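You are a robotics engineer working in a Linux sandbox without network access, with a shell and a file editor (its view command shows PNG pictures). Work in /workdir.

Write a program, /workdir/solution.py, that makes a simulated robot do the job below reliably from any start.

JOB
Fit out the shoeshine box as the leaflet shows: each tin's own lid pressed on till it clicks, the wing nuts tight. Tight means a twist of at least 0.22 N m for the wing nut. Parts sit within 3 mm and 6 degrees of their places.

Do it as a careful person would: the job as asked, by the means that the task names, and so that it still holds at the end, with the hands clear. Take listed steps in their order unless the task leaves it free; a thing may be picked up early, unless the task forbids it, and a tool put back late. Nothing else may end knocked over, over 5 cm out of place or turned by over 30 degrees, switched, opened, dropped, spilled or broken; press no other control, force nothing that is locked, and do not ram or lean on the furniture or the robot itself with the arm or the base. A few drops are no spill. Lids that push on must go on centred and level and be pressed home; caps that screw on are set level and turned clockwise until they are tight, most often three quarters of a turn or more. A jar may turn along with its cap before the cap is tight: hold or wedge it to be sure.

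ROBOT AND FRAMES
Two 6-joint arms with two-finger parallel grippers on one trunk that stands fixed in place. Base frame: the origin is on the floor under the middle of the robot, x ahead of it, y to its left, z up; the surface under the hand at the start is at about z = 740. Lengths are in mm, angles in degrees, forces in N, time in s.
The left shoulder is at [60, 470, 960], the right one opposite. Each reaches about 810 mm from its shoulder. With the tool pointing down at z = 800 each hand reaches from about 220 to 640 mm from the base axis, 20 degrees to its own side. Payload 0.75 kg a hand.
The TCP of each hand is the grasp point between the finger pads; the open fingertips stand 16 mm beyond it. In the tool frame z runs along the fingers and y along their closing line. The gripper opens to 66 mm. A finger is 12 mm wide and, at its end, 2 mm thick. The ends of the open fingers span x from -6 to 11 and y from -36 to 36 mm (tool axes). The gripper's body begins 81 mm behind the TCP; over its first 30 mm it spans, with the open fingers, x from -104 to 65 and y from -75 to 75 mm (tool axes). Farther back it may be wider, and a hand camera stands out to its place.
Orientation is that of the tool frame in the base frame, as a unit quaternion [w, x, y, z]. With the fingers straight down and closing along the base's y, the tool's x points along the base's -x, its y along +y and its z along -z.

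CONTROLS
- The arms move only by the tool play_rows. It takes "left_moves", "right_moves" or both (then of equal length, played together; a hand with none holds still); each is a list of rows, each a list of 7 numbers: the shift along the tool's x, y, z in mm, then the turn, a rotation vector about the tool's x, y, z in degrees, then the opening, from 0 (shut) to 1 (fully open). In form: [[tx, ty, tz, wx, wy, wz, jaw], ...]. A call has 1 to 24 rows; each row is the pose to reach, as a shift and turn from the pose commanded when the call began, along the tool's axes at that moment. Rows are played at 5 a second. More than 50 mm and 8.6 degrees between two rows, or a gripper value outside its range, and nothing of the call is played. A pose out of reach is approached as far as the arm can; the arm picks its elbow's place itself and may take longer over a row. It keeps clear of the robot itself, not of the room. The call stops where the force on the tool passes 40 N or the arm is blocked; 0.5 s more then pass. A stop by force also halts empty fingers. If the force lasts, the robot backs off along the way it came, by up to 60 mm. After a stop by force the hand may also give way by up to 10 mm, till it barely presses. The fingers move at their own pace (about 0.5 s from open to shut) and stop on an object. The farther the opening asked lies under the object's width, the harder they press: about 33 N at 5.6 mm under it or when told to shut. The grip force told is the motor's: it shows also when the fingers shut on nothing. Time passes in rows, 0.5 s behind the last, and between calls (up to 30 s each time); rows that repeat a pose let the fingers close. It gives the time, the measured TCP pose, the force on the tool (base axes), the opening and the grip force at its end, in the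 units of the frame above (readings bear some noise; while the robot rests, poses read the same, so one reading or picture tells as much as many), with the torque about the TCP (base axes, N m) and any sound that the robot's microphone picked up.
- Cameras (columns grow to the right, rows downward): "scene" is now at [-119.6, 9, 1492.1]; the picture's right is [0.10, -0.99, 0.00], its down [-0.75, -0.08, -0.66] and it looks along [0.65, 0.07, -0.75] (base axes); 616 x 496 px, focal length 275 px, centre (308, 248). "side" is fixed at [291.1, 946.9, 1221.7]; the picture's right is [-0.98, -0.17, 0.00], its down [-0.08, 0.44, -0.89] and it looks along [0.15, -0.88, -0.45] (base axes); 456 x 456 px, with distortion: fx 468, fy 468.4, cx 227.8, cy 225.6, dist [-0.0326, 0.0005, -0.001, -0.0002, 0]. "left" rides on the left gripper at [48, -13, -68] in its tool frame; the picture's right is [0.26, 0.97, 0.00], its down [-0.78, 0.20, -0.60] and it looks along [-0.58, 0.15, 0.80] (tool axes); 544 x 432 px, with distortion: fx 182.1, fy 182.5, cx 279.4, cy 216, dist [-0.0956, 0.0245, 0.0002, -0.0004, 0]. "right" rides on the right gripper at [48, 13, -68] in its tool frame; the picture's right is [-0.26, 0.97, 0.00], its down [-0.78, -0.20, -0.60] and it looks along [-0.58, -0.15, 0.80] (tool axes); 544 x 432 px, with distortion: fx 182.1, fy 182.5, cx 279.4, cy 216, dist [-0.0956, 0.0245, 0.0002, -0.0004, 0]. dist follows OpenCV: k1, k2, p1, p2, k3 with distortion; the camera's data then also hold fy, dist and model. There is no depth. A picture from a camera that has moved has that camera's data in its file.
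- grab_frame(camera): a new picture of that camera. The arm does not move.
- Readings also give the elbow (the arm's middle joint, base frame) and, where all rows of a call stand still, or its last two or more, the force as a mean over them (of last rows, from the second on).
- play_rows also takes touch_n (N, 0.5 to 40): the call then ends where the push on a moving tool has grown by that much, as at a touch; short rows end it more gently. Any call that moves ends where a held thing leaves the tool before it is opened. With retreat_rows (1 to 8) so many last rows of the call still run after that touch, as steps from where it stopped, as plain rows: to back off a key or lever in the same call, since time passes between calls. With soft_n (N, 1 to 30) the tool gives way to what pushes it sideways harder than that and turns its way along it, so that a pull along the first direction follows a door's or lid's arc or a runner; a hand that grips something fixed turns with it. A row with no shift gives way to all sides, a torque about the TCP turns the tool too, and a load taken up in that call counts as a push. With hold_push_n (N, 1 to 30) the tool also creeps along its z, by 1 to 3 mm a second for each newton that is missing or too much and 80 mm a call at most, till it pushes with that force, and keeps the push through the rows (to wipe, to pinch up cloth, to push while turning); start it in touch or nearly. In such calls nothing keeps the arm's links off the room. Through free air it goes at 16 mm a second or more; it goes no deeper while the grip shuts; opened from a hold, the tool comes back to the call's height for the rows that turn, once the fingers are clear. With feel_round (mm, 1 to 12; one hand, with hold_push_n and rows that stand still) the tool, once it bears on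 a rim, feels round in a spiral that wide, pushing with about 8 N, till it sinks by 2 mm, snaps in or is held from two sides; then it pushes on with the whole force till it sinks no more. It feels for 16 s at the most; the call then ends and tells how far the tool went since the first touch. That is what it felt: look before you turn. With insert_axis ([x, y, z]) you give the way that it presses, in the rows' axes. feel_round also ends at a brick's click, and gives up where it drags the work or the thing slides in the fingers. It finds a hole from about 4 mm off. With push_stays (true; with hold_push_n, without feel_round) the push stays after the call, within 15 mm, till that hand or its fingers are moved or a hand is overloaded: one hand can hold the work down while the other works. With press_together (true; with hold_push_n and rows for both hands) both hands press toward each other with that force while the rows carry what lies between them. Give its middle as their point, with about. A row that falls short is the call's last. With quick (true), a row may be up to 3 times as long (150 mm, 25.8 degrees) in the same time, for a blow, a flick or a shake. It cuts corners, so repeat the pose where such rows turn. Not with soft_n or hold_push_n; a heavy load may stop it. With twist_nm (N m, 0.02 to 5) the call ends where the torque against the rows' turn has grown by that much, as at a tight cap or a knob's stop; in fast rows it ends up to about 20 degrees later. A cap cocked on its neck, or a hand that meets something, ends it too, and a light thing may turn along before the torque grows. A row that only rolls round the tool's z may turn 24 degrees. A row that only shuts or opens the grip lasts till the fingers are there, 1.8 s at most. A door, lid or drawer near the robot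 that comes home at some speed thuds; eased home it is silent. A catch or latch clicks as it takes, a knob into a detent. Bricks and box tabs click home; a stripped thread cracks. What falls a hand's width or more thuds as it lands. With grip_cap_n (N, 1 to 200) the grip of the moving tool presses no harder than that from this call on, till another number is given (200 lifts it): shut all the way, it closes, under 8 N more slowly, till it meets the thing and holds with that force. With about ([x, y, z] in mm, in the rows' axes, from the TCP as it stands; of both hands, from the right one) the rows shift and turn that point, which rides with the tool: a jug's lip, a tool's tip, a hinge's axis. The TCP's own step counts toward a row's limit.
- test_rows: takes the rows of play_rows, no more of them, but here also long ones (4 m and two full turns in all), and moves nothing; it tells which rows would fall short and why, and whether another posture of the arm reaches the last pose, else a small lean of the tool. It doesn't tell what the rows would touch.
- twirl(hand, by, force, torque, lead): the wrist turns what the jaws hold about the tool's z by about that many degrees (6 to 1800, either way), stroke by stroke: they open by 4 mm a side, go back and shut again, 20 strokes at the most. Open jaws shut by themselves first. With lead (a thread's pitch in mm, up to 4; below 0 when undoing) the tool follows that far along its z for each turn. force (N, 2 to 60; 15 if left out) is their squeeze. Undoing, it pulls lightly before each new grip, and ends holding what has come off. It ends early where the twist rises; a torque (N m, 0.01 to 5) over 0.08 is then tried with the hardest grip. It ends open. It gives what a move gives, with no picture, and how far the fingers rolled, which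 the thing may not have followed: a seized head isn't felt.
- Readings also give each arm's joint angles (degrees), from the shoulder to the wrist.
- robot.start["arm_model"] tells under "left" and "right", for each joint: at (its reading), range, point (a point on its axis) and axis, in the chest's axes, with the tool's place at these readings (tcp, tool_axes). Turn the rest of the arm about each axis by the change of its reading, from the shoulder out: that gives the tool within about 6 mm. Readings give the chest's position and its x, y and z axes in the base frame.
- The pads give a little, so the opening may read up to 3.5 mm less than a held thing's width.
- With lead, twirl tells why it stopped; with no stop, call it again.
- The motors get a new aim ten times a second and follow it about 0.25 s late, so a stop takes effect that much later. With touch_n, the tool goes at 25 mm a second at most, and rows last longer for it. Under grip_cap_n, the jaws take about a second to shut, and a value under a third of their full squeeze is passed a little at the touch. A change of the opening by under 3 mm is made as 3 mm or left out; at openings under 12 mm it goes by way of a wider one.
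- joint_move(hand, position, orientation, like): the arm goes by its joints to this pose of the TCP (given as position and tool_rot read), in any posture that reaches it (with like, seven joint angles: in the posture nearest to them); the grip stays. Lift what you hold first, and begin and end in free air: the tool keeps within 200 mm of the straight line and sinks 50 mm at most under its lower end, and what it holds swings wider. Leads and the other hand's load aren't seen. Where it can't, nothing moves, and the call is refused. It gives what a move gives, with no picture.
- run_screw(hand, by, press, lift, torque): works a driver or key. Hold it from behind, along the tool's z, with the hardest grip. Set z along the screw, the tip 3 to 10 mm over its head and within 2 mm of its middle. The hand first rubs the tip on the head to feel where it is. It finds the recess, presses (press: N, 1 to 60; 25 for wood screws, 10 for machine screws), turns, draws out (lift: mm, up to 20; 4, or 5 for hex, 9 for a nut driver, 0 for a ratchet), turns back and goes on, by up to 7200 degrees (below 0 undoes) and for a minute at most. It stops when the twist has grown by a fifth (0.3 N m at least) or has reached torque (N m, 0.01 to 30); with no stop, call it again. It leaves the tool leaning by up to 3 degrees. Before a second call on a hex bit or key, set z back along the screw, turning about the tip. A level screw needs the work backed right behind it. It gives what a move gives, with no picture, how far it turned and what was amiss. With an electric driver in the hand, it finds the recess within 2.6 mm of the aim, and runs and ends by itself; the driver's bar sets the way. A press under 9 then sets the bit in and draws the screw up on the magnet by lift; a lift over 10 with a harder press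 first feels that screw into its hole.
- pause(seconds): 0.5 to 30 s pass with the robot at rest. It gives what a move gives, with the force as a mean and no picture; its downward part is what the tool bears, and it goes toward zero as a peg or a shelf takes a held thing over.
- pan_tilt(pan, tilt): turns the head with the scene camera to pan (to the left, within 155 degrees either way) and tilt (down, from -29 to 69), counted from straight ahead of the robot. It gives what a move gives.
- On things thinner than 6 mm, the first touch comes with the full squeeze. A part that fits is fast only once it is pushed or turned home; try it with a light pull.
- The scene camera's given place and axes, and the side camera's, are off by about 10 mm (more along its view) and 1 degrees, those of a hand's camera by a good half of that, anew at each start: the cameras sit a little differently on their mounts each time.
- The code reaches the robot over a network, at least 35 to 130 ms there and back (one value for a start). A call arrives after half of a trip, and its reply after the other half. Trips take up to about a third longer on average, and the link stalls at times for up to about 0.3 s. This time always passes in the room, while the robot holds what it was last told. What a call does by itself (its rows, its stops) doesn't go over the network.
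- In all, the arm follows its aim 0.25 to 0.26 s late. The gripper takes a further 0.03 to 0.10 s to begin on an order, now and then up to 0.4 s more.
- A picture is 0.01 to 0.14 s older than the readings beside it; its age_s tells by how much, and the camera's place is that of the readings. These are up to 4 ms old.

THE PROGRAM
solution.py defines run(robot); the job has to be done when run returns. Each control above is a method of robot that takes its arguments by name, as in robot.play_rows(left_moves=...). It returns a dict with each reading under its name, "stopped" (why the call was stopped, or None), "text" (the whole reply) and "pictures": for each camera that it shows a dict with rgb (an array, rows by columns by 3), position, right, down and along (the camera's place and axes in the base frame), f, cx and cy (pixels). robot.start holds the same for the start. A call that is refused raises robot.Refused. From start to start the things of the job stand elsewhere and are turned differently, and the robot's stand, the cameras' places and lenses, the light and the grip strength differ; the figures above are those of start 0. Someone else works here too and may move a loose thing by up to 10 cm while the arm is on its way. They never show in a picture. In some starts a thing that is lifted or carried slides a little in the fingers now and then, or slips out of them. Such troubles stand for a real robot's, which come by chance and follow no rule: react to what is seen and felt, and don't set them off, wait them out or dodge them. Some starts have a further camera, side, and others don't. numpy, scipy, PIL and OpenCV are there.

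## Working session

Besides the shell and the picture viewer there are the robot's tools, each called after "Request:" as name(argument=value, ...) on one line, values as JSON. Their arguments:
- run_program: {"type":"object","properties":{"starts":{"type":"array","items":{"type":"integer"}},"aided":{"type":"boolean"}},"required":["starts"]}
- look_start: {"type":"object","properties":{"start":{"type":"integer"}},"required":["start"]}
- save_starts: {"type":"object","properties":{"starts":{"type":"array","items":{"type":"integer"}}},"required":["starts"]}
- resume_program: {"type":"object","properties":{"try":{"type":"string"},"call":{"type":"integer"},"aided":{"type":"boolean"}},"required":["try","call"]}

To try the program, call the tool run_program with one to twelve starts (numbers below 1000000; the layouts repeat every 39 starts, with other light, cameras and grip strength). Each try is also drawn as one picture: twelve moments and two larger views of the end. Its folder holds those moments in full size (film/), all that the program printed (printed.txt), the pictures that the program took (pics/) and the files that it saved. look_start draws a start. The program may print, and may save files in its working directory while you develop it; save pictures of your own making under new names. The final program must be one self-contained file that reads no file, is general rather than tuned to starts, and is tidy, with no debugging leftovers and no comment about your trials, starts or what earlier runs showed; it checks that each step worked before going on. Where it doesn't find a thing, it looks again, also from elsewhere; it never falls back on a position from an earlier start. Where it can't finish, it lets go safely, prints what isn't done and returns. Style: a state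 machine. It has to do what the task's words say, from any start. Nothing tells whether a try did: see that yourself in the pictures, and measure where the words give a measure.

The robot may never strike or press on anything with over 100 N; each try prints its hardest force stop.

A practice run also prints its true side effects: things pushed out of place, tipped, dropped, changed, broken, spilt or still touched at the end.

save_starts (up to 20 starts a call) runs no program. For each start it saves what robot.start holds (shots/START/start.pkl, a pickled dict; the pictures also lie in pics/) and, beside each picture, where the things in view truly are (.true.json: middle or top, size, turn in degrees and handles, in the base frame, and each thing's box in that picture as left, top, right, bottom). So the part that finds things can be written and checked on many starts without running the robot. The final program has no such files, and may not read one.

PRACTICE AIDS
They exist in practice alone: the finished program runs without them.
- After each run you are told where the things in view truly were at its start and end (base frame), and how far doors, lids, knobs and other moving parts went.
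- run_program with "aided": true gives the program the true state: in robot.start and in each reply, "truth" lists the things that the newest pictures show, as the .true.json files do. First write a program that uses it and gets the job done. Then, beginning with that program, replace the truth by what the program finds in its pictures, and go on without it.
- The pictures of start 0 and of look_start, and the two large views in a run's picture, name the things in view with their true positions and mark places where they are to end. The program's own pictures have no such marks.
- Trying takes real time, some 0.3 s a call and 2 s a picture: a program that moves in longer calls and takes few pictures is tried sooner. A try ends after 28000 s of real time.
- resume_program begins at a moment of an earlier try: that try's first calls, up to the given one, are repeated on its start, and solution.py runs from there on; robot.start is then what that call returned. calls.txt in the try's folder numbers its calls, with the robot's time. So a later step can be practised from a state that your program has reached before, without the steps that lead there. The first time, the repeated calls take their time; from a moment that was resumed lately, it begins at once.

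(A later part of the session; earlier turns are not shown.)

```bash
cd /workdir && cat src/j_job.py
```

```text
# ---------------------------------------------------------------- the job

COLOURS = ("black", "brown", "neutral")
THINGS = [("leaflet", "leaflet", None), ("box", "box", None), ("footrest bar", "bar", None), ("foot pad", "pad", None),
          ("pad's rest", "rest", None), ("rack", "rack", None), ("long divider", "long", None),
          *[("short divider", "short", None)] * 2, *[(f"{c}-capped bottle", "bottle", c) for c in ("blue", "red")],
          *[(f"{c} {kind}", kind, c) for c in COLOURS for kind in ("tin", "lid")],
          *[("dauber", "dauber", None)] * 2, *[("wing nut", "nut", None)] * 2]
LEAFLET = [("long", None, flat(0, 0, DECK_Z)),
           *[("short", None, flat(x, 0, DECK_Z, 90)) for x in (-CROSS_X, CROSS_X)],
           *[(kind, colour, flat(x, -ROW_Y, z)) for kind, z in (("tin", POCKET_Z), ("lid", POCKET_Z + 14))
             for colour, x in zip(COLOURS, (-POCKET_X, 0, POCKET_X))],
           ("bottle", "blue", flat(-POCKET_X, ROW_Y, POCKET_Z)),
           *[("dauber", None, flat(x, ROW_Y, POCKET_Z)) for x in (-DAUBER_X, DAUBER_X)],
           ("bottle", "red", flat(POCKET_X, ROW_Y, POCKET_Z)),
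           ("bar", None, flat(0, 0, GABLE_Z)),
           *[("nut", None, flat(x, 0, GABLE_Z + BAR_HEIGHT)) for x in (-STUD_X, STUD_X)],
           ("pad", None, flat(0, 0, GABLE_Z + BAR_HEIGHT - PEG_LENGTH))]
DROPS = {"tin": range(0, 19, 2), "lid": range(8, 19, 2), "pad": (0, 3, 6)}
LAST_GRASPS = {"nut": pinches((0, 0, 4), 16.5, 14, most=0)}
SLIDING_KINDS = ("bar", "pad")
MOST_TROUBLES = 8


class State(enum.Enum):
    SURVEY = enum.auto()
    LOOK_OVER = enum.auto()
    SEARCH = enum.auto()
    TRACE = enum.auto()
    PLAN = enum.auto()
    MOVE_BOX = enum.auto()
    SLIDE = enum.auto()
    APPROACH = enum.auto()
    PICK = enum.auto()
    SET_DOWN = enum.auto()
    HAND_OVER = enum.auto()
    LAY_DOWN = enum.auto()
    INSERT = enum.auto()
    VERIFY = enum.auto()
    CHECK = enum.auto()
    NUDGE = enum.auto()
    PRESS = enum.auto()
    SCREW = enum.auto()
    RECOVER = enum.auto()
    FINISH = enum.auto()
    DONE = enum.auto()


class Task:
    """One part's place in the box, and how far the work on it has come."""

    def __init__(self, box, kind, colour, seat):
        self.kind, self.colour, self.seat = kind, colour, seat
        self.goal = Goal(box, seat, DROPS.get(kind, (0,)), LAST_GRASPS.get(kind))
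        self.thing, self.done, self.troubles, self.nudges, self.presses, self.first_sound = None, False, 0, 0, 0, 0

    def suits(self, thing):
        return (thing.kind, thing.colour) == (self.kind, self.colour)


class Job:
    """The state machine: each state is the method of its name, which gives the next state."""

    def __init__(self, robot):
        self.cell = Cell(robot)
        self.planner, self.finder = Planner(self.cell), Finder(self.cell)
        self.things = [self.cell.add(*entry) for entry in THINGS]
        self.layout, self.box = Layout(self.cell, self.planner), self.cell.first("box")
        self.hands = Hands(self.cell, self.planner, self.finder, self.layout)
        self.tasks = [Task(self.box, *entry) for entry in LEAFLET]
        self.state, self.box_place, self.haul = State.SURVEY, None, None
        self.thing, self.leg, self.tries, self.handed = None, None, 0, False

    @property
    def task(self):
        return next((task for task in self.tasks if not task.done), self.tasks[-1])

    def run(self):
        while self.state is not State.DONE:
            self.state = self.advance()

    def advance(self):
        try:
            return getattr(self, self.state.name.lower())()
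        except Exception as trouble:
            print(f"{self.state.name}: {trouble}")
            self.task.troubles += 1
            if self.state is State.FINISH:
                return State.DONE
            return State.RECOVER if self.task.troubles <= MOST_TROUBLES + 3 else State.FINISH

    def survey(self):
        """Clear the head's view, find the large things, and look at all the table with both hands."""
        paths = {arm: self.planner.sweep(arm, arm.q, arm.joints(PARK[arm.hand])) for arm in self.cell.arms.values()}
        length = max(map(len, paths.values()))
        self.cell.play({arm: (path + path[-1:] * (length - len(path)), FULL_OPENING) for arm, path in paths.items()})
        self.cell.robot.pan_tilt(pan=0, tilt=48)
        views = [self.cell.picture()]
        for arm in self.cell.arms.values():
            for T in vantages(arm):
                arm.follow(self.planner.sweep(arm, arm.q, arm.joints(T)))
                views.append(self.cell.picture(arm))
            arm.follow(self.planner.sweep(arm, arm.q, paths[arm][-1]))
        self.finder.take_bearings(views)
        self.finder.find_all(self.things, views)
        return State.PLAN

    def look_over(self):
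        self.hands.park()
        self.finder.refresh()
        return State.PLAN

    def search(self):
        """Look for what is missing with both hands, from other places each time."""
        views = []
        for arm in self.cell.arms.values():
            for T in vantages(arm, 1.0):
                with contextlib.suppress(Trouble):
                    self.planner.travel(arm, T, FULL_OPENING)
                    views.append(self.cell.picture(arm))
                    self.finder.follow_up(views[-1:], [self.box, self.finder.table])
            self.hands.park()
        views.append(self.cell.picture())
        self.finder.find_all([t for t in self.things if t.local is None], views)
        if self.box.known and (self.task.thing or self.spares()):
            return State.PLAN
        for thing in [t for t in self.things if t.local is None and self.task.suits(t)][:1]:
            thing.last = self.finder.locate(thing, views)[1]
        raise Trouble("a part is missing")

    def trace(self):
        """Find a lost thing again; one that has come to lie at its seat is left there and checked."""
        thing, task = next(t for t in self.things if t.lost), self.task
        self.hands.trace(thing)
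        if task.suits(thing) and not task.thing and self.box.known and not thing.fallen:
            off = inv(task.goal.T) @ thing.T
            if norm(off[:3, 3]) < 15 and (thing.kind in ROUND_KINDS + ("nut",) or abs(wrap(yaw_of(off), 180)) < 6):
                thing.hand_to(self.box, *SEATED)
                self.thing, task.thing, thing.seated = thing, thing, True
                return State.SCREW if thing.kind == "nut" else State.CHECK
        return State.LOOK_OVER

    def spares(self):
        return [t for t in self.things if t.known and not t.seated and self.task.suits(t)]

    def plan(self):
        """Decide what is to be moved next, and how."""
        if self.thing and isinstance(self.thing.parent, Arm):
            return self.plan_held()
        if self.task.done or self.task.troubles > MOST_TROUBLES:
            return State.FINISH
        if any(thing.lost for thing in self.things):
            return State.TRACE
        if not self.box.known or not (self.task.thing or self.spares()):
            return State.SEARCH
        if not self.box_is_set:
            return self.plan_box()
        if self.task.thing:
            return State.VERIFY
        self.thing = min(self.spares(), key=lambda t: norm((t.T - self.task.goal.T)[:3, 3]) + 500 * (not t.parent and not t.fallen))
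        if self.task.kind == "lid":
            tin = next(task.thing for task in self.tasks if (task.kind, task.colour) == ("tin", self.task.colour))
            self.task.goal.local = flat(*(tin.local[:2, 3] + 0.4 * (self.task.seat - tin.local)[:2, 3]), self.task.seat[2, 3])
        self.leg = self.layout.route(self.thing, self.task.goal)
        if self.leg is None:
            self.task.troubles += 0.5
            self.thing, self.leg = self.layout.make_way(self.thing, self.task.goal)
        if self.leg:
            return State.APPROACH
        if self.thing.fallen or self.thing.kind in SLIDING_KINDS and not self.thing.parent:
            return State.SLIDE
        self.thing.lose()
        raise Trouble(f"there is no way to bring the {self.thing.name}")

    @property
    def box_is_set(self):
        """Whether the box stands where it was put; the fuller it is, the farther it may have strayed."""
        if not self.box.known or self.box_place is None:
            return False
        strayed = norm(unstep(inv(self.box_place) @ self.box.T) * vec(1, 1, 1, 3, 3, 3))
        return self.layout.bar.seated or strayed < (50 if self.tasks[0].done else 25)

    def plan_held(self):
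        """A part in a hand gets two tries at its place; else it is stood up to be taken anew, handed over or laid down."""
        thing, task = self.thing, self.task
        wanted = task.suits(thing) and self.box.known and self.box_place is not None and (self.tries < 2 or thing.kind in DIVIDERS)
        self.leg = self.layout.put_away(thing.parent, [task.goal] * (wanted and task.goal.admits(thing)))
        if self.leg:
            return State.INSERT if self.leg.goal.parent else State.SET_DOWN
        return State.LAY_DOWN if self.handed or thing.kind == "nut" else State.HAND_OVER

    def plan_box(self):
        """Choose where the box is to stand; whatever is in its way is moved first."""
        stuck = collections.Counter()
        for landing in self.layout.landings()[:400]:
            if any(stuck[thing] > 1 for thing in landing.blockers) or stuck.total() > 12:
                continue
            if not self.tasks[0].done and not self.admits_divider(landing):
                continue
            stays = np.array_equal(landing.T, self.box.T)
            self.haul = None if stays else self.layout.haul(landing.T)
            pull = [self.box.T] if stays else self.haul.pull
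            blockers = landing.blockers + [t for t in self.layout.touched(pull[1:], 5) if t.kind in GRASPS]
            if blockers:
                self.thing = min(blockers, key=lambda thing: thing.kind == "bar")
                self.leg = self.layout.aside(self.thing, [self.box.T, landing.T] + pull[-1:] * (self.thing.kind != "bar"))
                if self.leg:
                    return State.APPROACH
                stuck[self.thing] += 1
            elif not stays:
                return State.MOVE_BOX
            else:
                self.box_place = self.box.T
                if self.box.T[1, 0] > 0 and not self.tasks[0].done:
                    self.tasks[1:3] = sorted(self.tasks[1:3], key=lambda task: -task.goal.T[1, 3])
                return State.PLAN
        self.thing = next((thing for thing in stuck if thing.kind in SLIDING_KINDS), None)
        if self.thing:
            return State.SLIDE
        raise Trouble("there is no room for the box")

    def admits_divider(self, landing):
        """Whether a hand could take the long divider from the rack and put it in, were the box at a landing."""
        with contextlib.ExitStack() as stack:
            stack.enter_context(self.box.imagined(None, landing.T))
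            for thing in landing.blockers:
                stack.enter_context(thing.imagined(None, None))
            return self.layout.direct(self.cell.first("long"), self.tasks[0].goal, 12.0) is not None

    def move_box(self):
        self.hands.haul(self.haul)
        return State.LOOK_OVER

    def slide(self):
        """Slide a part that no hand can take where it lies to where one can, and find it again."""
        self.task.troubles += 0.5
        way = self.layout.way_in(self.thing)
        self.hands.nudge(self.thing, way)
        self.thing.local = shifted(self.thing.T, way)
        self.thing.lose()
        return State.LOOK_OVER

    def approach(self):
        if self.hands.approach(self.leg, self.thing):
            return State.PICK
        self.task.troubles += 0.5
        self.hands.retreat(self.leg.arm)
        return State.PLAN

    def pick(self):
        self.tries, self.handed = 0, False
        self.hands.pick(self.leg, self.thing)
        if self.leg.goal is None:
            return State.PLAN
        return State.INSERT if self.leg.goal.parent else State.SET_DOWN

    def set_down(self):
        self.hands.set_down(self.leg, self.thing)
        return State.LOOK_OVER

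    def hand_over(self):
        self.handed = True
        plan = self.planner.meeting(self.thing, self.task.goal if self.task.suits(self.thing) and self.box.known else None)
        if plan:
            self.hands.hand_over(plan, self.thing)
        return State.PLAN

    def lay_down(self):
        self.task.troubles += 0.5
        self.hands.lay_down(self.thing.parent)
        return State.LOOK_OVER

    def insert(self):
        self.tries += 1
        self.task.first_sound = len(self.cell.sounds)
        if self.thing.kind == "nut":
            self.hands.start_nut(self.leg, self.thing)
        else:
            self.hands.insert(self.leg, self.thing)
        if self.leg.goal is not self.task.goal:
            return State.LOOK_OVER
        self.task.thing, self.thing.seated = self.thing, True
        return State.VERIFY

    def verify(self):
        if self.task.kind == "nut":
            return State.SCREW
        self.hands.verify(self.task.thing, self.task.goal.local)
        return State.CHECK

    def misfit(self, task):
        """How far a task's part is from its seat: sideways, in height, and tilted."""
        off = inv(task.seat) @ task.thing.local
        return norm(off[:2, 3]), off[2, 3], tilt_of(off)

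    @property
    def clicked(self):
        return any("snap" in sound for sound in self.cell.sounds[self.task.first_sound:])

    def check(self):
        """See that the part sits in its place, and go on to press it home if it is a lid."""
        task = self.task
        aside, high, tilt = self.misfit(task)
        if aside > 3 or high > 2.5 + (task.kind == "lid") or tilt > 4.5:
            if task.kind in ("tin", "lid") and aside < 12 and task.nudges < 4:
                return State.NUDGE
            task.thing.seated = False
            raise Trouble(f"the {task.thing.name} does not sit right")
        if task.kind == "lid" and not self.clicked:
            if task.presses < 2:
                return State.PRESS
            print(f"no click was heard from the {task.thing.name}")
        task.done = True
        return State.LOOK_OVER

    def nudge(self):
        """A lid that hangs on its tin's rim has to go toward its high side; a tin has to go toward its pocket."""
        task, thing = self.task, self.task.thing
        task.nudges += 1
        way = (task.goal.T - thing.T)[:3, 3] * vec(1, 1, 0)
        if task.kind == "lid" and norm(way) < 6:
            way = unit(thing.T[:3, 2] * vec(1, 1, 0)) * (4 if self.clicked or task.nudges == 3 else -4)
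        self.hands.nudge(thing, way + 2 * unit(way))
        return State.VERIFY

    def press(self):
        self.task.presses += 1
        self.hands.press(self.task.thing)
        return State.VERIFY

    def screw(self):
        self.hands.screw(self.task.thing)
        self.task.done = True
        return State.LOOK_OVER

    def recover(self):
        """Draw the hands back. A part that has left the fingers has to be looked for."""
        if self.task.thing and not self.task.thing.seated:
            self.task.thing = None
        for arm in self.cell.arms.values():
            held = arm.held
            if held and arm.width < max(arm.grasp.width - 6, 1.2):
                held.lose()
            if self.planner.clearance(arm, arm.q, arm.width, self.planner.obstacles(arm), 15, arm.held) < 15:
                if not arm.held:
                    arm.grip(min(FULL_OPENING, arm.width + 8))
                self.hands.retreat(arm)
        return State.LOOK_OVER

    def finish(self):
        left = [f"{task.colour or ''} {task.kind}".strip() for task in self.tasks if not task.done]
        print("not done: " + ", ".join(left) if left else "the box is fitted out")
        for arm in self.cell.arms.values():
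            if arm.held:
                self.hands.lay_down(arm)
        self.hands.park()
        return State.DONE


def run(robot):
    Job(robot).run()
```

```bash
cd /workdir && cat src/f_plan.py
```

```text
# ---------------------------------------------------------------- choosing grasps and ways

SHUT = 0.0
HAND_MARGIN, ARM_MARGIN, TRAVEL_MARGIN = 2.0, 15.0, 14.0


def leaning(heading, lean):
    """The tool pointing down, then swung by lean about its closing line toward the heading."""
    return rz(heading) @ ry(-lean) @ DOWN


class Grasp(collections.namedtuple("Grasp", "tool width wide loose cost", defaults=[SHUT] * 4)):
    """A pose of the tool in a thing's frame, with the thing's width there and the openings to come and to go."""


def lifted(tool, height):
    """The tool drawn back upward, square to its closing line."""
    return shifted(tool, height * unit(EZ - tool[:3, 1] * tool[2, 1]))


def pinches(point, width, play, cost=0.0, most=45, rise=0.0, cant=0.0, yaw=0.0, slack=3.0):
    """Grasps at a point of an upright thing, with the tool swung about its closing line by up to most."""
    return [Grasp(pose(point, rx(cant)) @ pose(EZ * rise * abs(lean), leaning(yaw, lean)) @ pose(-PINCH), width,
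                  min(FULL_OPENING, width + play), width + slack, cost + min((lean / 22) ** 2, 2 + abs(lean) / 15))
            for lean in range(-most, most + 1, 5)]


def wing_pinches(rest):
    """Grasps of a lying nut by the tips of its wings, with the fingertips on the ground."""
    lying = resting("nut", *rest)
    grasps = [grasp._replace(tool=shifted(grasp.tool, 4.4 * EX * grasp.tool[0, 2])) for yaw in (0, 180)
              for grasp in pinches((at(lying, EZ * 14.5)[0], 0, 2.2), 35.5, 16, most=25, rise=0.08, yaw=yaw)]
    return [grasp._replace(tool=inv(lying) @ grasp.tool, cost=20 * (grasp.tool[0, 2] + 0.36) ** 2 + 2 * (grasp.tool[0, 0] < 0)) for grasp in grasps]


GRASPS = {
    "long": [grasp for x in (0, -25, 25) for grasp in pinches((x, 0, 23), 4, 14, cost=abs(x) / 15)],
    "short": [grasp for x in (-20, 20) for grasp in pinches((x, 0, 23), 4, 14)],
    "tin": pinches((0, 0, 18), 54.4, 12),
    "lid": pinches((0, 0, 4.2), 57.6, 12, rise=0.04),
    "bottle": pinches((0, 0, 70), 27.5, 20, most=60, slack=5),
    "dauber": pinches((0, 0, 64), 21, 24, most=60, slack=10),
    "bar": pinches((0, 0, 6.5), 54, 12),
    "nut": [grasp for yaw in (0, -15, 15, -30, 30) for grasp in pinches((0, 0, 4), 16.5, 14, (yaw / 15) ** 2, rise=0.055, yaw=yaw)],
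    "pad": [grasp for x in (0, -25, 25, -45, 45)
            for z, cant, cost in ((17, 0, 0), (19.5, 0, 1), (17, -7, 3), (17, 7, 3), (14, -14, 6), (14, 14, 6))
            for grasp in pinches((x, 0, z), 56, 10, cost + (x / 22) ** 2, cant=cant)],
}
RESCUES = {
    **{kind: [grasp for x in xs for yaw in (0, 180)
              for grasp in pinches((x, -0.2, 18), 36, 16, cost=abs(x) / 30, most=35, rise=0.07, cant=90, yaw=yaw)]
       for kind, xs in (("long", (-70, 70, -110, 110)), ("short", (-45, 45, -60, 60)))},
    "tin": pinches((0, 0, 6), 55.3, 12, cant=180) + pinches((0, 3, 7), 55.3, 12, cant=90, yaw=90) + pinches((0, 3, 7), 55.3, 12, cant=90, yaw=-90),
    "lid": pinches((0, 0, 6), 57.6, 12, rise=0.04, cant=180),
    "bottle": [grasp for yaw in (-90, 90) for grasp in pinches((0, 4, 38), 38.6, 20, cant=90, yaw=yaw, slack=5)],
    "dauber": [grasp for y, cant, yaw in ((2.5, 90, -90), (2.5, 90, 90), (0, 180, 0))
               for grasp in pinches((0, y, 40), 11.2, 20, cant=cant, yaw=yaw, slack=10)],
    "bar": [grasp for x in (-70, 70) for yaw in (0, 180) for grasp in pinches((x, 0, 8), 16, 16, cant=90, yaw=yaw)],
    "nut": [grasp for rest in RESTS["nut"] for grasp in wing_pinches(rest)],
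    "pad": [grasp for x in (-25, 25) for yaw in (0, 180) for grasp in
            pinches((x, 0, 18), 56, 10, cant=180, yaw=yaw) + pinches((x, 0, 18), 12.5, 16, cant=90, yaw=yaw)],
}
TWINS = {kind: [flat(0, 0, 0, yaw) for yaw in range(0, 360, 5 if kind in ROUND_KINDS else 180)] for kind in GRASPS}
Stance = collections.namedtuple("Stance", "cost twin tool drop", defaults=[0])
Plan = collections.namedtuple("Plan", "cost arm grasp pick place goal")
MEETING_ROOM = ((330, -120, 920), (520, 120, 1060))


class Goal:
    """Where a thing is to go: a pose on the table or in another thing, and the heights it may be let go from."""

    def __init__(self, parent, local, drops=(0,), grasps=None):
        self.parent, self.local, self.drops, self.grasps = parent, local, drops, grasps

    @property
    def T(self):
        return self.parent.T @ self.local if self.parent else self.local

    def admits(self, thing):
        """Whether a thing may be brought here as it lies in the hand."""
        return not self.grasps or any(grasp.tool[:3, 2] @ thing.local[2, :3] > 0.99 for grasp in self.grasps)


def strain(q):
    """How awkward a posture is: near the end of the reach, of a joint's range, or with a straight wrist."""
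    short = vec(58 - q[2], 35 - q[4], q[4] - 105, abs(q[5]) - 135, abs(q[3]) - 70) / vec(9, 10, 6, 14, 20)
    return float((np.maximum(short, 0) ** 2).sum())


class Planner:
    """Finds grasps and ways on which an arm and its load touch nothing."""

    def __init__(self, cell):
        self.cell = cell

    def obstacles(self, arm, but=(), other_arm=True):
        found = [(t.shape, t.T, 0.0) for t in self.cell.things if t.known and t.parent is not arm and t not in but]
        found += [(shape, T, 8.0) for shape, T in self.cell.other(arm).bodies() if other_arm]
        return found + [(TRUNK_SHAPE, np.eye(4), 10.0)]

    @staticmethod
    def clearance(arm, q, opening, obstacles, enough, load=None):
        """The least gap, up to enough, between the arm at the readings q and the table or an obstacle."""
        bodies = [body + (margin,) for body, margin in zip(arm.bodies(q, opening), (0, HAND_MARGIN, ARM_MARGIN))]
        if load:
            bodies.append((load.shape, bodies[0][1] @ load.local, 0))
        for shape, T, margin in bodies:
            enough = min(enough, (shape.points @ T[2, :3]).min() + T[2, 3] - TABLE_Z - margin + 2 * (margin == 0))
            for other, place, more in obstacles:
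                if enough < 0:
                    return enough
                enough = gap_between(shape, T, other, place, enough + margin + more) - margin - more
        return enough

    @staticmethod
    def stances(arm, grasp, place, twins):
        """The twins of a thing at place with which the arm reaches a grasp and above it, the easiest first."""
        found = []
        for twin in twins:
            tool = place @ twin @ grasp.tool
            q = arm.joints(tool) if tool[2, 2] < -0.4 else None
            above = None if q is None else arm.joints(raised(tool, 60 if tool[2, 3] < TABLE_Z + 140 else 30))
            if above is not None and abs(above - q).max() < 60:
                found.append(Stance(max(strain(q), strain(above)), twin, tool))
        return sorted(found, key=lambda stance: stance.cost)

    def best_stance(self, arm, stances, opening, obstacles, bound, wanted, drops=(0,)):
        """Of some stances the cheapest under bound, counting gaps under wanted and the height to let go from."""
        best = None
        for stance in stances:
            for drop in drops:
                cost, q = stance.cost + 0.6 * (drop - drops[0]), arm.joints(raised(stance.tool, drop))
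                if cost >= bound or q is None:
                    break
                gap = self.clearance(arm, q, opening, obstacles, wanted)
                for height in (25, 50):
                    above = arm.joints(lifted(stance.tool, drop + height))
                    if gap > 0.3 and above is not None:
                        gap = self.clearance(arm, above, opening, obstacles, gap)
                cost += 8 * (1 - gap / wanted) ** 2
                if gap > 0.3 and cost < bound:
                    bound, best = cost, Stance(cost, stance.twin, stance.tool, drop)
                if gap < -0.6 * (drops[-1] - drop) - 3:
                    break
        return best

    def placing(self, arm, thing, grasp, goal, bound=25.0):
        """The best stance to let a thing go at a goal."""
        stances = self.stances(arm, grasp, goal.T, TWINS["tin" if thing.kind == "nut" else thing.kind]) if bound > 0 else []
        return self.best_stance(arm, stances, grasp.loose, self.obstacles(arm, [thing]), bound, 3.0, goal.drops)

    def choose(self, arm, thing, goal=None, bound=25.0):
        """The best way to take a thing and bring it to a goal, or just to take it; or None."""
        obstacles, best = self.obstacles(arm, [thing]), None
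        grasps = goal and goal.grasps or GRASPS[thing.kind]
        if thing.fallen:
            grasps = RESCUES[thing.kind] + grasps * bool(goal)
        for grasp in sorted(grasps, key=lambda g: g.cost):
            if thing.parent and thing.kind in ("tin", "lid"):
                grasp = grasp._replace(wide=grasp.width + 5)
            picks = self.stances(arm, grasp, thing.T, TWINS[thing.kind]) if grasp.cost < bound else []
            if not picks:
                continue
            cost, place = grasp.cost, None
            if goal is not None:
                place = self.placing(arm, thing, grasp, goal, bound - cost - picks[0].cost)
                if place is None:
                    continue
                cost += place.cost
            pick = self.best_stance(arm, picks, grasp.wide, obstacles, bound - cost, 4.0)
            if pick is not None:
                bound = cost + pick.cost
                best = Plan(bound, arm, grasp, pick, place, goal)
        return best

    def takeovers(self, giver, taker, thing, goal):
        """Grasps for one hand on a thing that the other holds, as (cost, grasp, twin), the best for a goal first."""
        hold, found = inv(thing.local), []
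        for grasp in GRASPS[thing.kind]:
            place = goal and self.placing(taker, thing, grasp, goal)
            for twin in TWINS[thing.kind][::3 if thing.kind in ROUND_KINDS else 1]:
                tool = twin @ grasp.tool
                if -0.97 < tool[:3, 2] @ hold[:3, 2] < 0.7:
                    gap = min(gap_between(a, hold, b, tool, 14) for a in (fingers_shape(round(giver.width + 8)), HAND_SHAPE)
                              for b in (fingers_shape(round(grasp.wide)), HAND_SHAPE))
                    found += [(grasp.cost + (place.cost if place else 15) - gap / 2, grasp, twin)] * (gap > 5)
        return sorted(found, key=lambda entry: entry[0])

    def meeting(self, thing, goal):
        """A plan for the other hand to take the held thing over in the air; its goal is the thing's pose there. Or None."""
        giver, taker, hold, plans = thing.parent, self.cell.other(thing.parent), inv(thing.local), []
        for cost, grasp, twin in self.takeovers(giver, taker, thing, goal)[:20]:
            tool = twin @ grasp.tool
            axes = (tool[:3, 2] + hold[:3, 2], tool[:3, 2] - hold[:3, 2])
            level = Rotation.align_vectors((-EZ, SIDE[taker.hand] * EY), [unit(axis) for axis in axes])[0].as_matrix()
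            for _ in range(60):
                T = pose(RANDOM.uniform(*MEETING_ROOM), turn(RANDOM.normal(0, 18, 3)) @ level) @ pose(-thing.shape.middle)
                qs = [arm.joints(T @ part @ pose((0, 0, -back))) for arm, part in ((giver, hold), (taker, tool)) for back in (0, 60)]
                if not any(q is None for q in qs):
                    plans.append(Plan(cost + max(map(strain, qs)), taker, grasp, Stance(0, twin, T @ tool), None, Goal(None, T)))
        for plan in sorted(plans, key=lambda plan: plan.cost)[:200]:
            q, still = giver.joints(plan.goal.T @ hold), self.obstacles(giver)
            forearm = giver.bodies(q)[2] + (8.0,)
            if (self.clearance(giver, q, giver.width, still, 21, thing) > 20 and
                    self.clearance(taker, taker.joints(plan.pick.tool), plan.grasp.wide, self.obstacles(taker, [thing], False) + [forearm], 16) > 15):
                return plan
        return None

    def bedding(self, arm):
        """A tool pose that lays the held thing on a free spot, handy to take again; a nut so that it tips onto its foot."""
        thing, found = arm.held, []
        for x, y, heading, lean in RANDOM.uniform((300, -550, -180, -55), (650, 550, 180, 55), (8000, 4)):
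            tool = pose(R=leaning(heading, lean))
            T = tool @ thing.local
            middle, lowest = at(T, thing.shape.middle), at(T, thing.shape.points)[:, 2].min()
            tool = shifted(tool, vec(x - middle[0], y - middle[1], TABLE_Z - lowest))
            q = arm.joints(raised(tool, 4))
            if q is not None and arm.joints(raised(tool, 60)) is not None:
                cost = (middle[2] - lowest) / 2 + 2 * T[:3, 2] @ unit(tool[:3, 3] - SHOULDER[arm.hand])
                found.append((strain(q) + (tilt_of(T) / 4 - 20 if thing.kind == "nut" and tilt_of(T) < 38 else cost), tool, q))
        obstacles = [(shape, T, more + 20 * (shape is not SHAPES["table"])) for shape, T, more in self.obstacles(arm)]
        free = (entry for entry in sorted(found, key=lambda entry: entry[0]) if self.clearance(arm, entry[2], arm.grasp.wide, obstacles, 5, thing) > 4)

        def effort(entry):
            with thing.imagined(None, entry[1] @ thing.local):
                plan = self.choose(arm, thing) if thing.fallen else None
                return entry[0] + (plan.cost if plan else 20 * thing.fallen)
        return min(itertools.islice(free, 10), key=effort, default=(0, None))[1]

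    def poke(self, arm, thing, point):
        """The best stance for the shut fingertips on a point of a thing (base frame), or None."""
        obstacles, best, bound = self.obstacles(arm, [thing] + [t for t in self.cell.things if t.kind == "tin"]), None, 25.0
        for lean in sorted(range(-55, 56, 5), key=abs):
            tip = vec(2.4 - 5 * np.sign(lean), 0, 16)
            grasp = Grasp(pose(R=leaning(0, lean)) @ pose(-tip), cost=(lean / 15) ** 2)
            stances = [stance._replace(cost=stance.cost + grasp.cost)
                       for stance in self.stances(arm, grasp, pose(point), TWINS["tin"][::2])]
            best = self.best_stance(arm, stances, SHUT, obstacles, bound, 5.0) or best
            bound = best.cost if best else bound
        return best

    def vantage(self, point, eyes):
        """An empty hand and a free pose from which it sees a point well, from another side than these eyes did."""
        working = [(shape, T) for arm in self.cell.arms.values() if arm.held for shape, T in arm.bodies()]
        screens = [(shape, inv(T)) for shape, T in working + [(t.shape, t.T) for t in self.cell.things if t.known]
                   if shape.distance(at(inv(T), point)[None], 1) > 0.5]
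        lowest = TABLE_Z + max([min(2 * t.shape.radius, 100) + 25 for t in self.cell.things if not t.known] + [0])
        found = []
        for arm in [arm for arm in self.cell.arms.values() if not arm.held]:
            away = point - SHOULDER[arm.hand]
            obstacles = self.obstacles(arm) + [(shape, raised(T, by), 0.0) for shape, T in working for by in (-50, 50)]
            for heading, lean, roll, far in RANDOM.uniform((-90, -30, -90, 60), (90, 70, 90, 220), (250, 4)):
                T = pose(point, leaning(math.degrees(math.atan2(away[1], away[0])) + heading, lean) @ rz(roll)) @ pose((-15, 0, -far))
                q, eye = arm.joints(T), at(T, arm.camera.local[:3, 3])
                if q is not None and T[2, 3] > lowest:
                    hidden = any(shape.hides(at(back, eye), at(back, point)[None], 2)[0] for shape, back in screens)
                    alike = max([unit(eye - point) @ unit(other - point) - 0.7 for other in eyes] + [0])
                    found.append((strain(q) + far / 30 + 5 * hidden + 25 * alike - 2 * unit(eye - point)[2], arm, T, q, obstacles))
        for _, arm, T, q, obstacles in sorted(found, key=lambda entry: entry[0]):
            if self.clearance(arm, q, FULL_OPENING, obstacles, 21) > 20:
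                return arm, T
        raise Trouble("no hand gets a look there")

    def sweep(self, arm, start, end):
        """Joint readings from start to end, so close that each step fits in a row."""
        poses = [arm.tool_at(start + (end - start) * share) for share in np.linspace(0, 1, 9)]
        steps = [unstep(inv(a) @ b) for a, b in zip(poses, poses[1:])]
        count = math.ceil(8 * max(max(norm(d[:3]) / 32, norm(d[3:]) / 5.8) for d in steps) + 1e-6)
        return [start + (end - start) * (k + 1) / count for k in range(count)]

    def way(self, arm, T, opening, room=TRAVEL_MARGIN):
        """A free path to the tool pose T: up as far as needed, across, and down. None if there is none."""
        obstacles, load, ends = self.obstacles(arm), arm.held, (arm.T, T)
        gaps = [self.clearance(arm, q, opening, obstacles, room, load) for q in (arm.q, arm.joints(T))]

        def free(q):
            here = arm.tool_at(q)
            margin = min(room, *(gap - 2 + room / 120 * norm(unstep(inv(end) @ here) * vec(1, 1, 1, 2, 2, 2))
                                 for gap, end in zip(gaps, ends)))
            return self.clearance(arm, q, opening, obstacles, margin + 1, load) > margin

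        def leg(end, height, freedom):
            rise = max(0.0, height - end[2, 3])
            inward = unit((SHOULDER[arm.hand] - end[:3, 3]) * vec(1, 1, 0))
            off = unit(EZ + freedom * vec(*RANDOM.normal(0, 0.8, 2), 0)) * RANDOM.uniform(10, 70)
            bend = shifted(end, off if freedom else EZ * rise)
            aside = freedom * (inward * RANDOM.uniform(0, 120) + vec(*RANDOM.normal(0, 25, 2), 0))
            swing = freedom * (np.cross(EZ, inward) * RANDOM.uniform(0, 20) + EZ * RANDOM.normal(0, 15))
            top = pose(bend[:3, 3] + EZ * max(0.0, height - bend[2, 3]) + aside, turn(swing) @ end[:3, :3])
            parts = [arm.line(bend, 24, end) if rise or freedom else [], arm.line(top, 24, bend) if freedom else []]
            if None not in parts and all(free(q) for q in (parts[0] + parts[1])[::-1]):
                return [arm.joints(end)] + parts[0] + parts[1]
            return None

        for freedom, tries in ((0, 1), (0.5, 4), (1, 8)):
            for height in np.repeat(np.arange(min(end[2, 3] for end in ends), TABLE_Z + 360, 25), tries):
                up = leg(ends[0], height, freedom * RANDOM.integers(2))
                down = up and leg(ends[1], height, freedom * RANDOM.integers(2))
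                across = down and self.sweep(arm, arm.q if len(up) == 1 else up[-1], down[-1])
                if across and all(free(across[k]) for k in RANDOM.permutation(len(across))):
                    return up[1:] + across + down[-2::-1]
        return self.way(arm, T, opening, room / 2) if room > 5 else None

    def travel(self, arm, T, opening=None):
        opening = arm.opening if opening is None else opening
        path = None if arm.joints(T) is None else self.way(arm, T, max(opening, arm.width))
        if path is None:
            raise Trouble(f"the {arm.hand} arm has no free way")
        reply = arm.follow(path, opening)
        if reply["stopped"]:
            raise Trouble(f"the {arm.hand} arm was stopped on its way")
```

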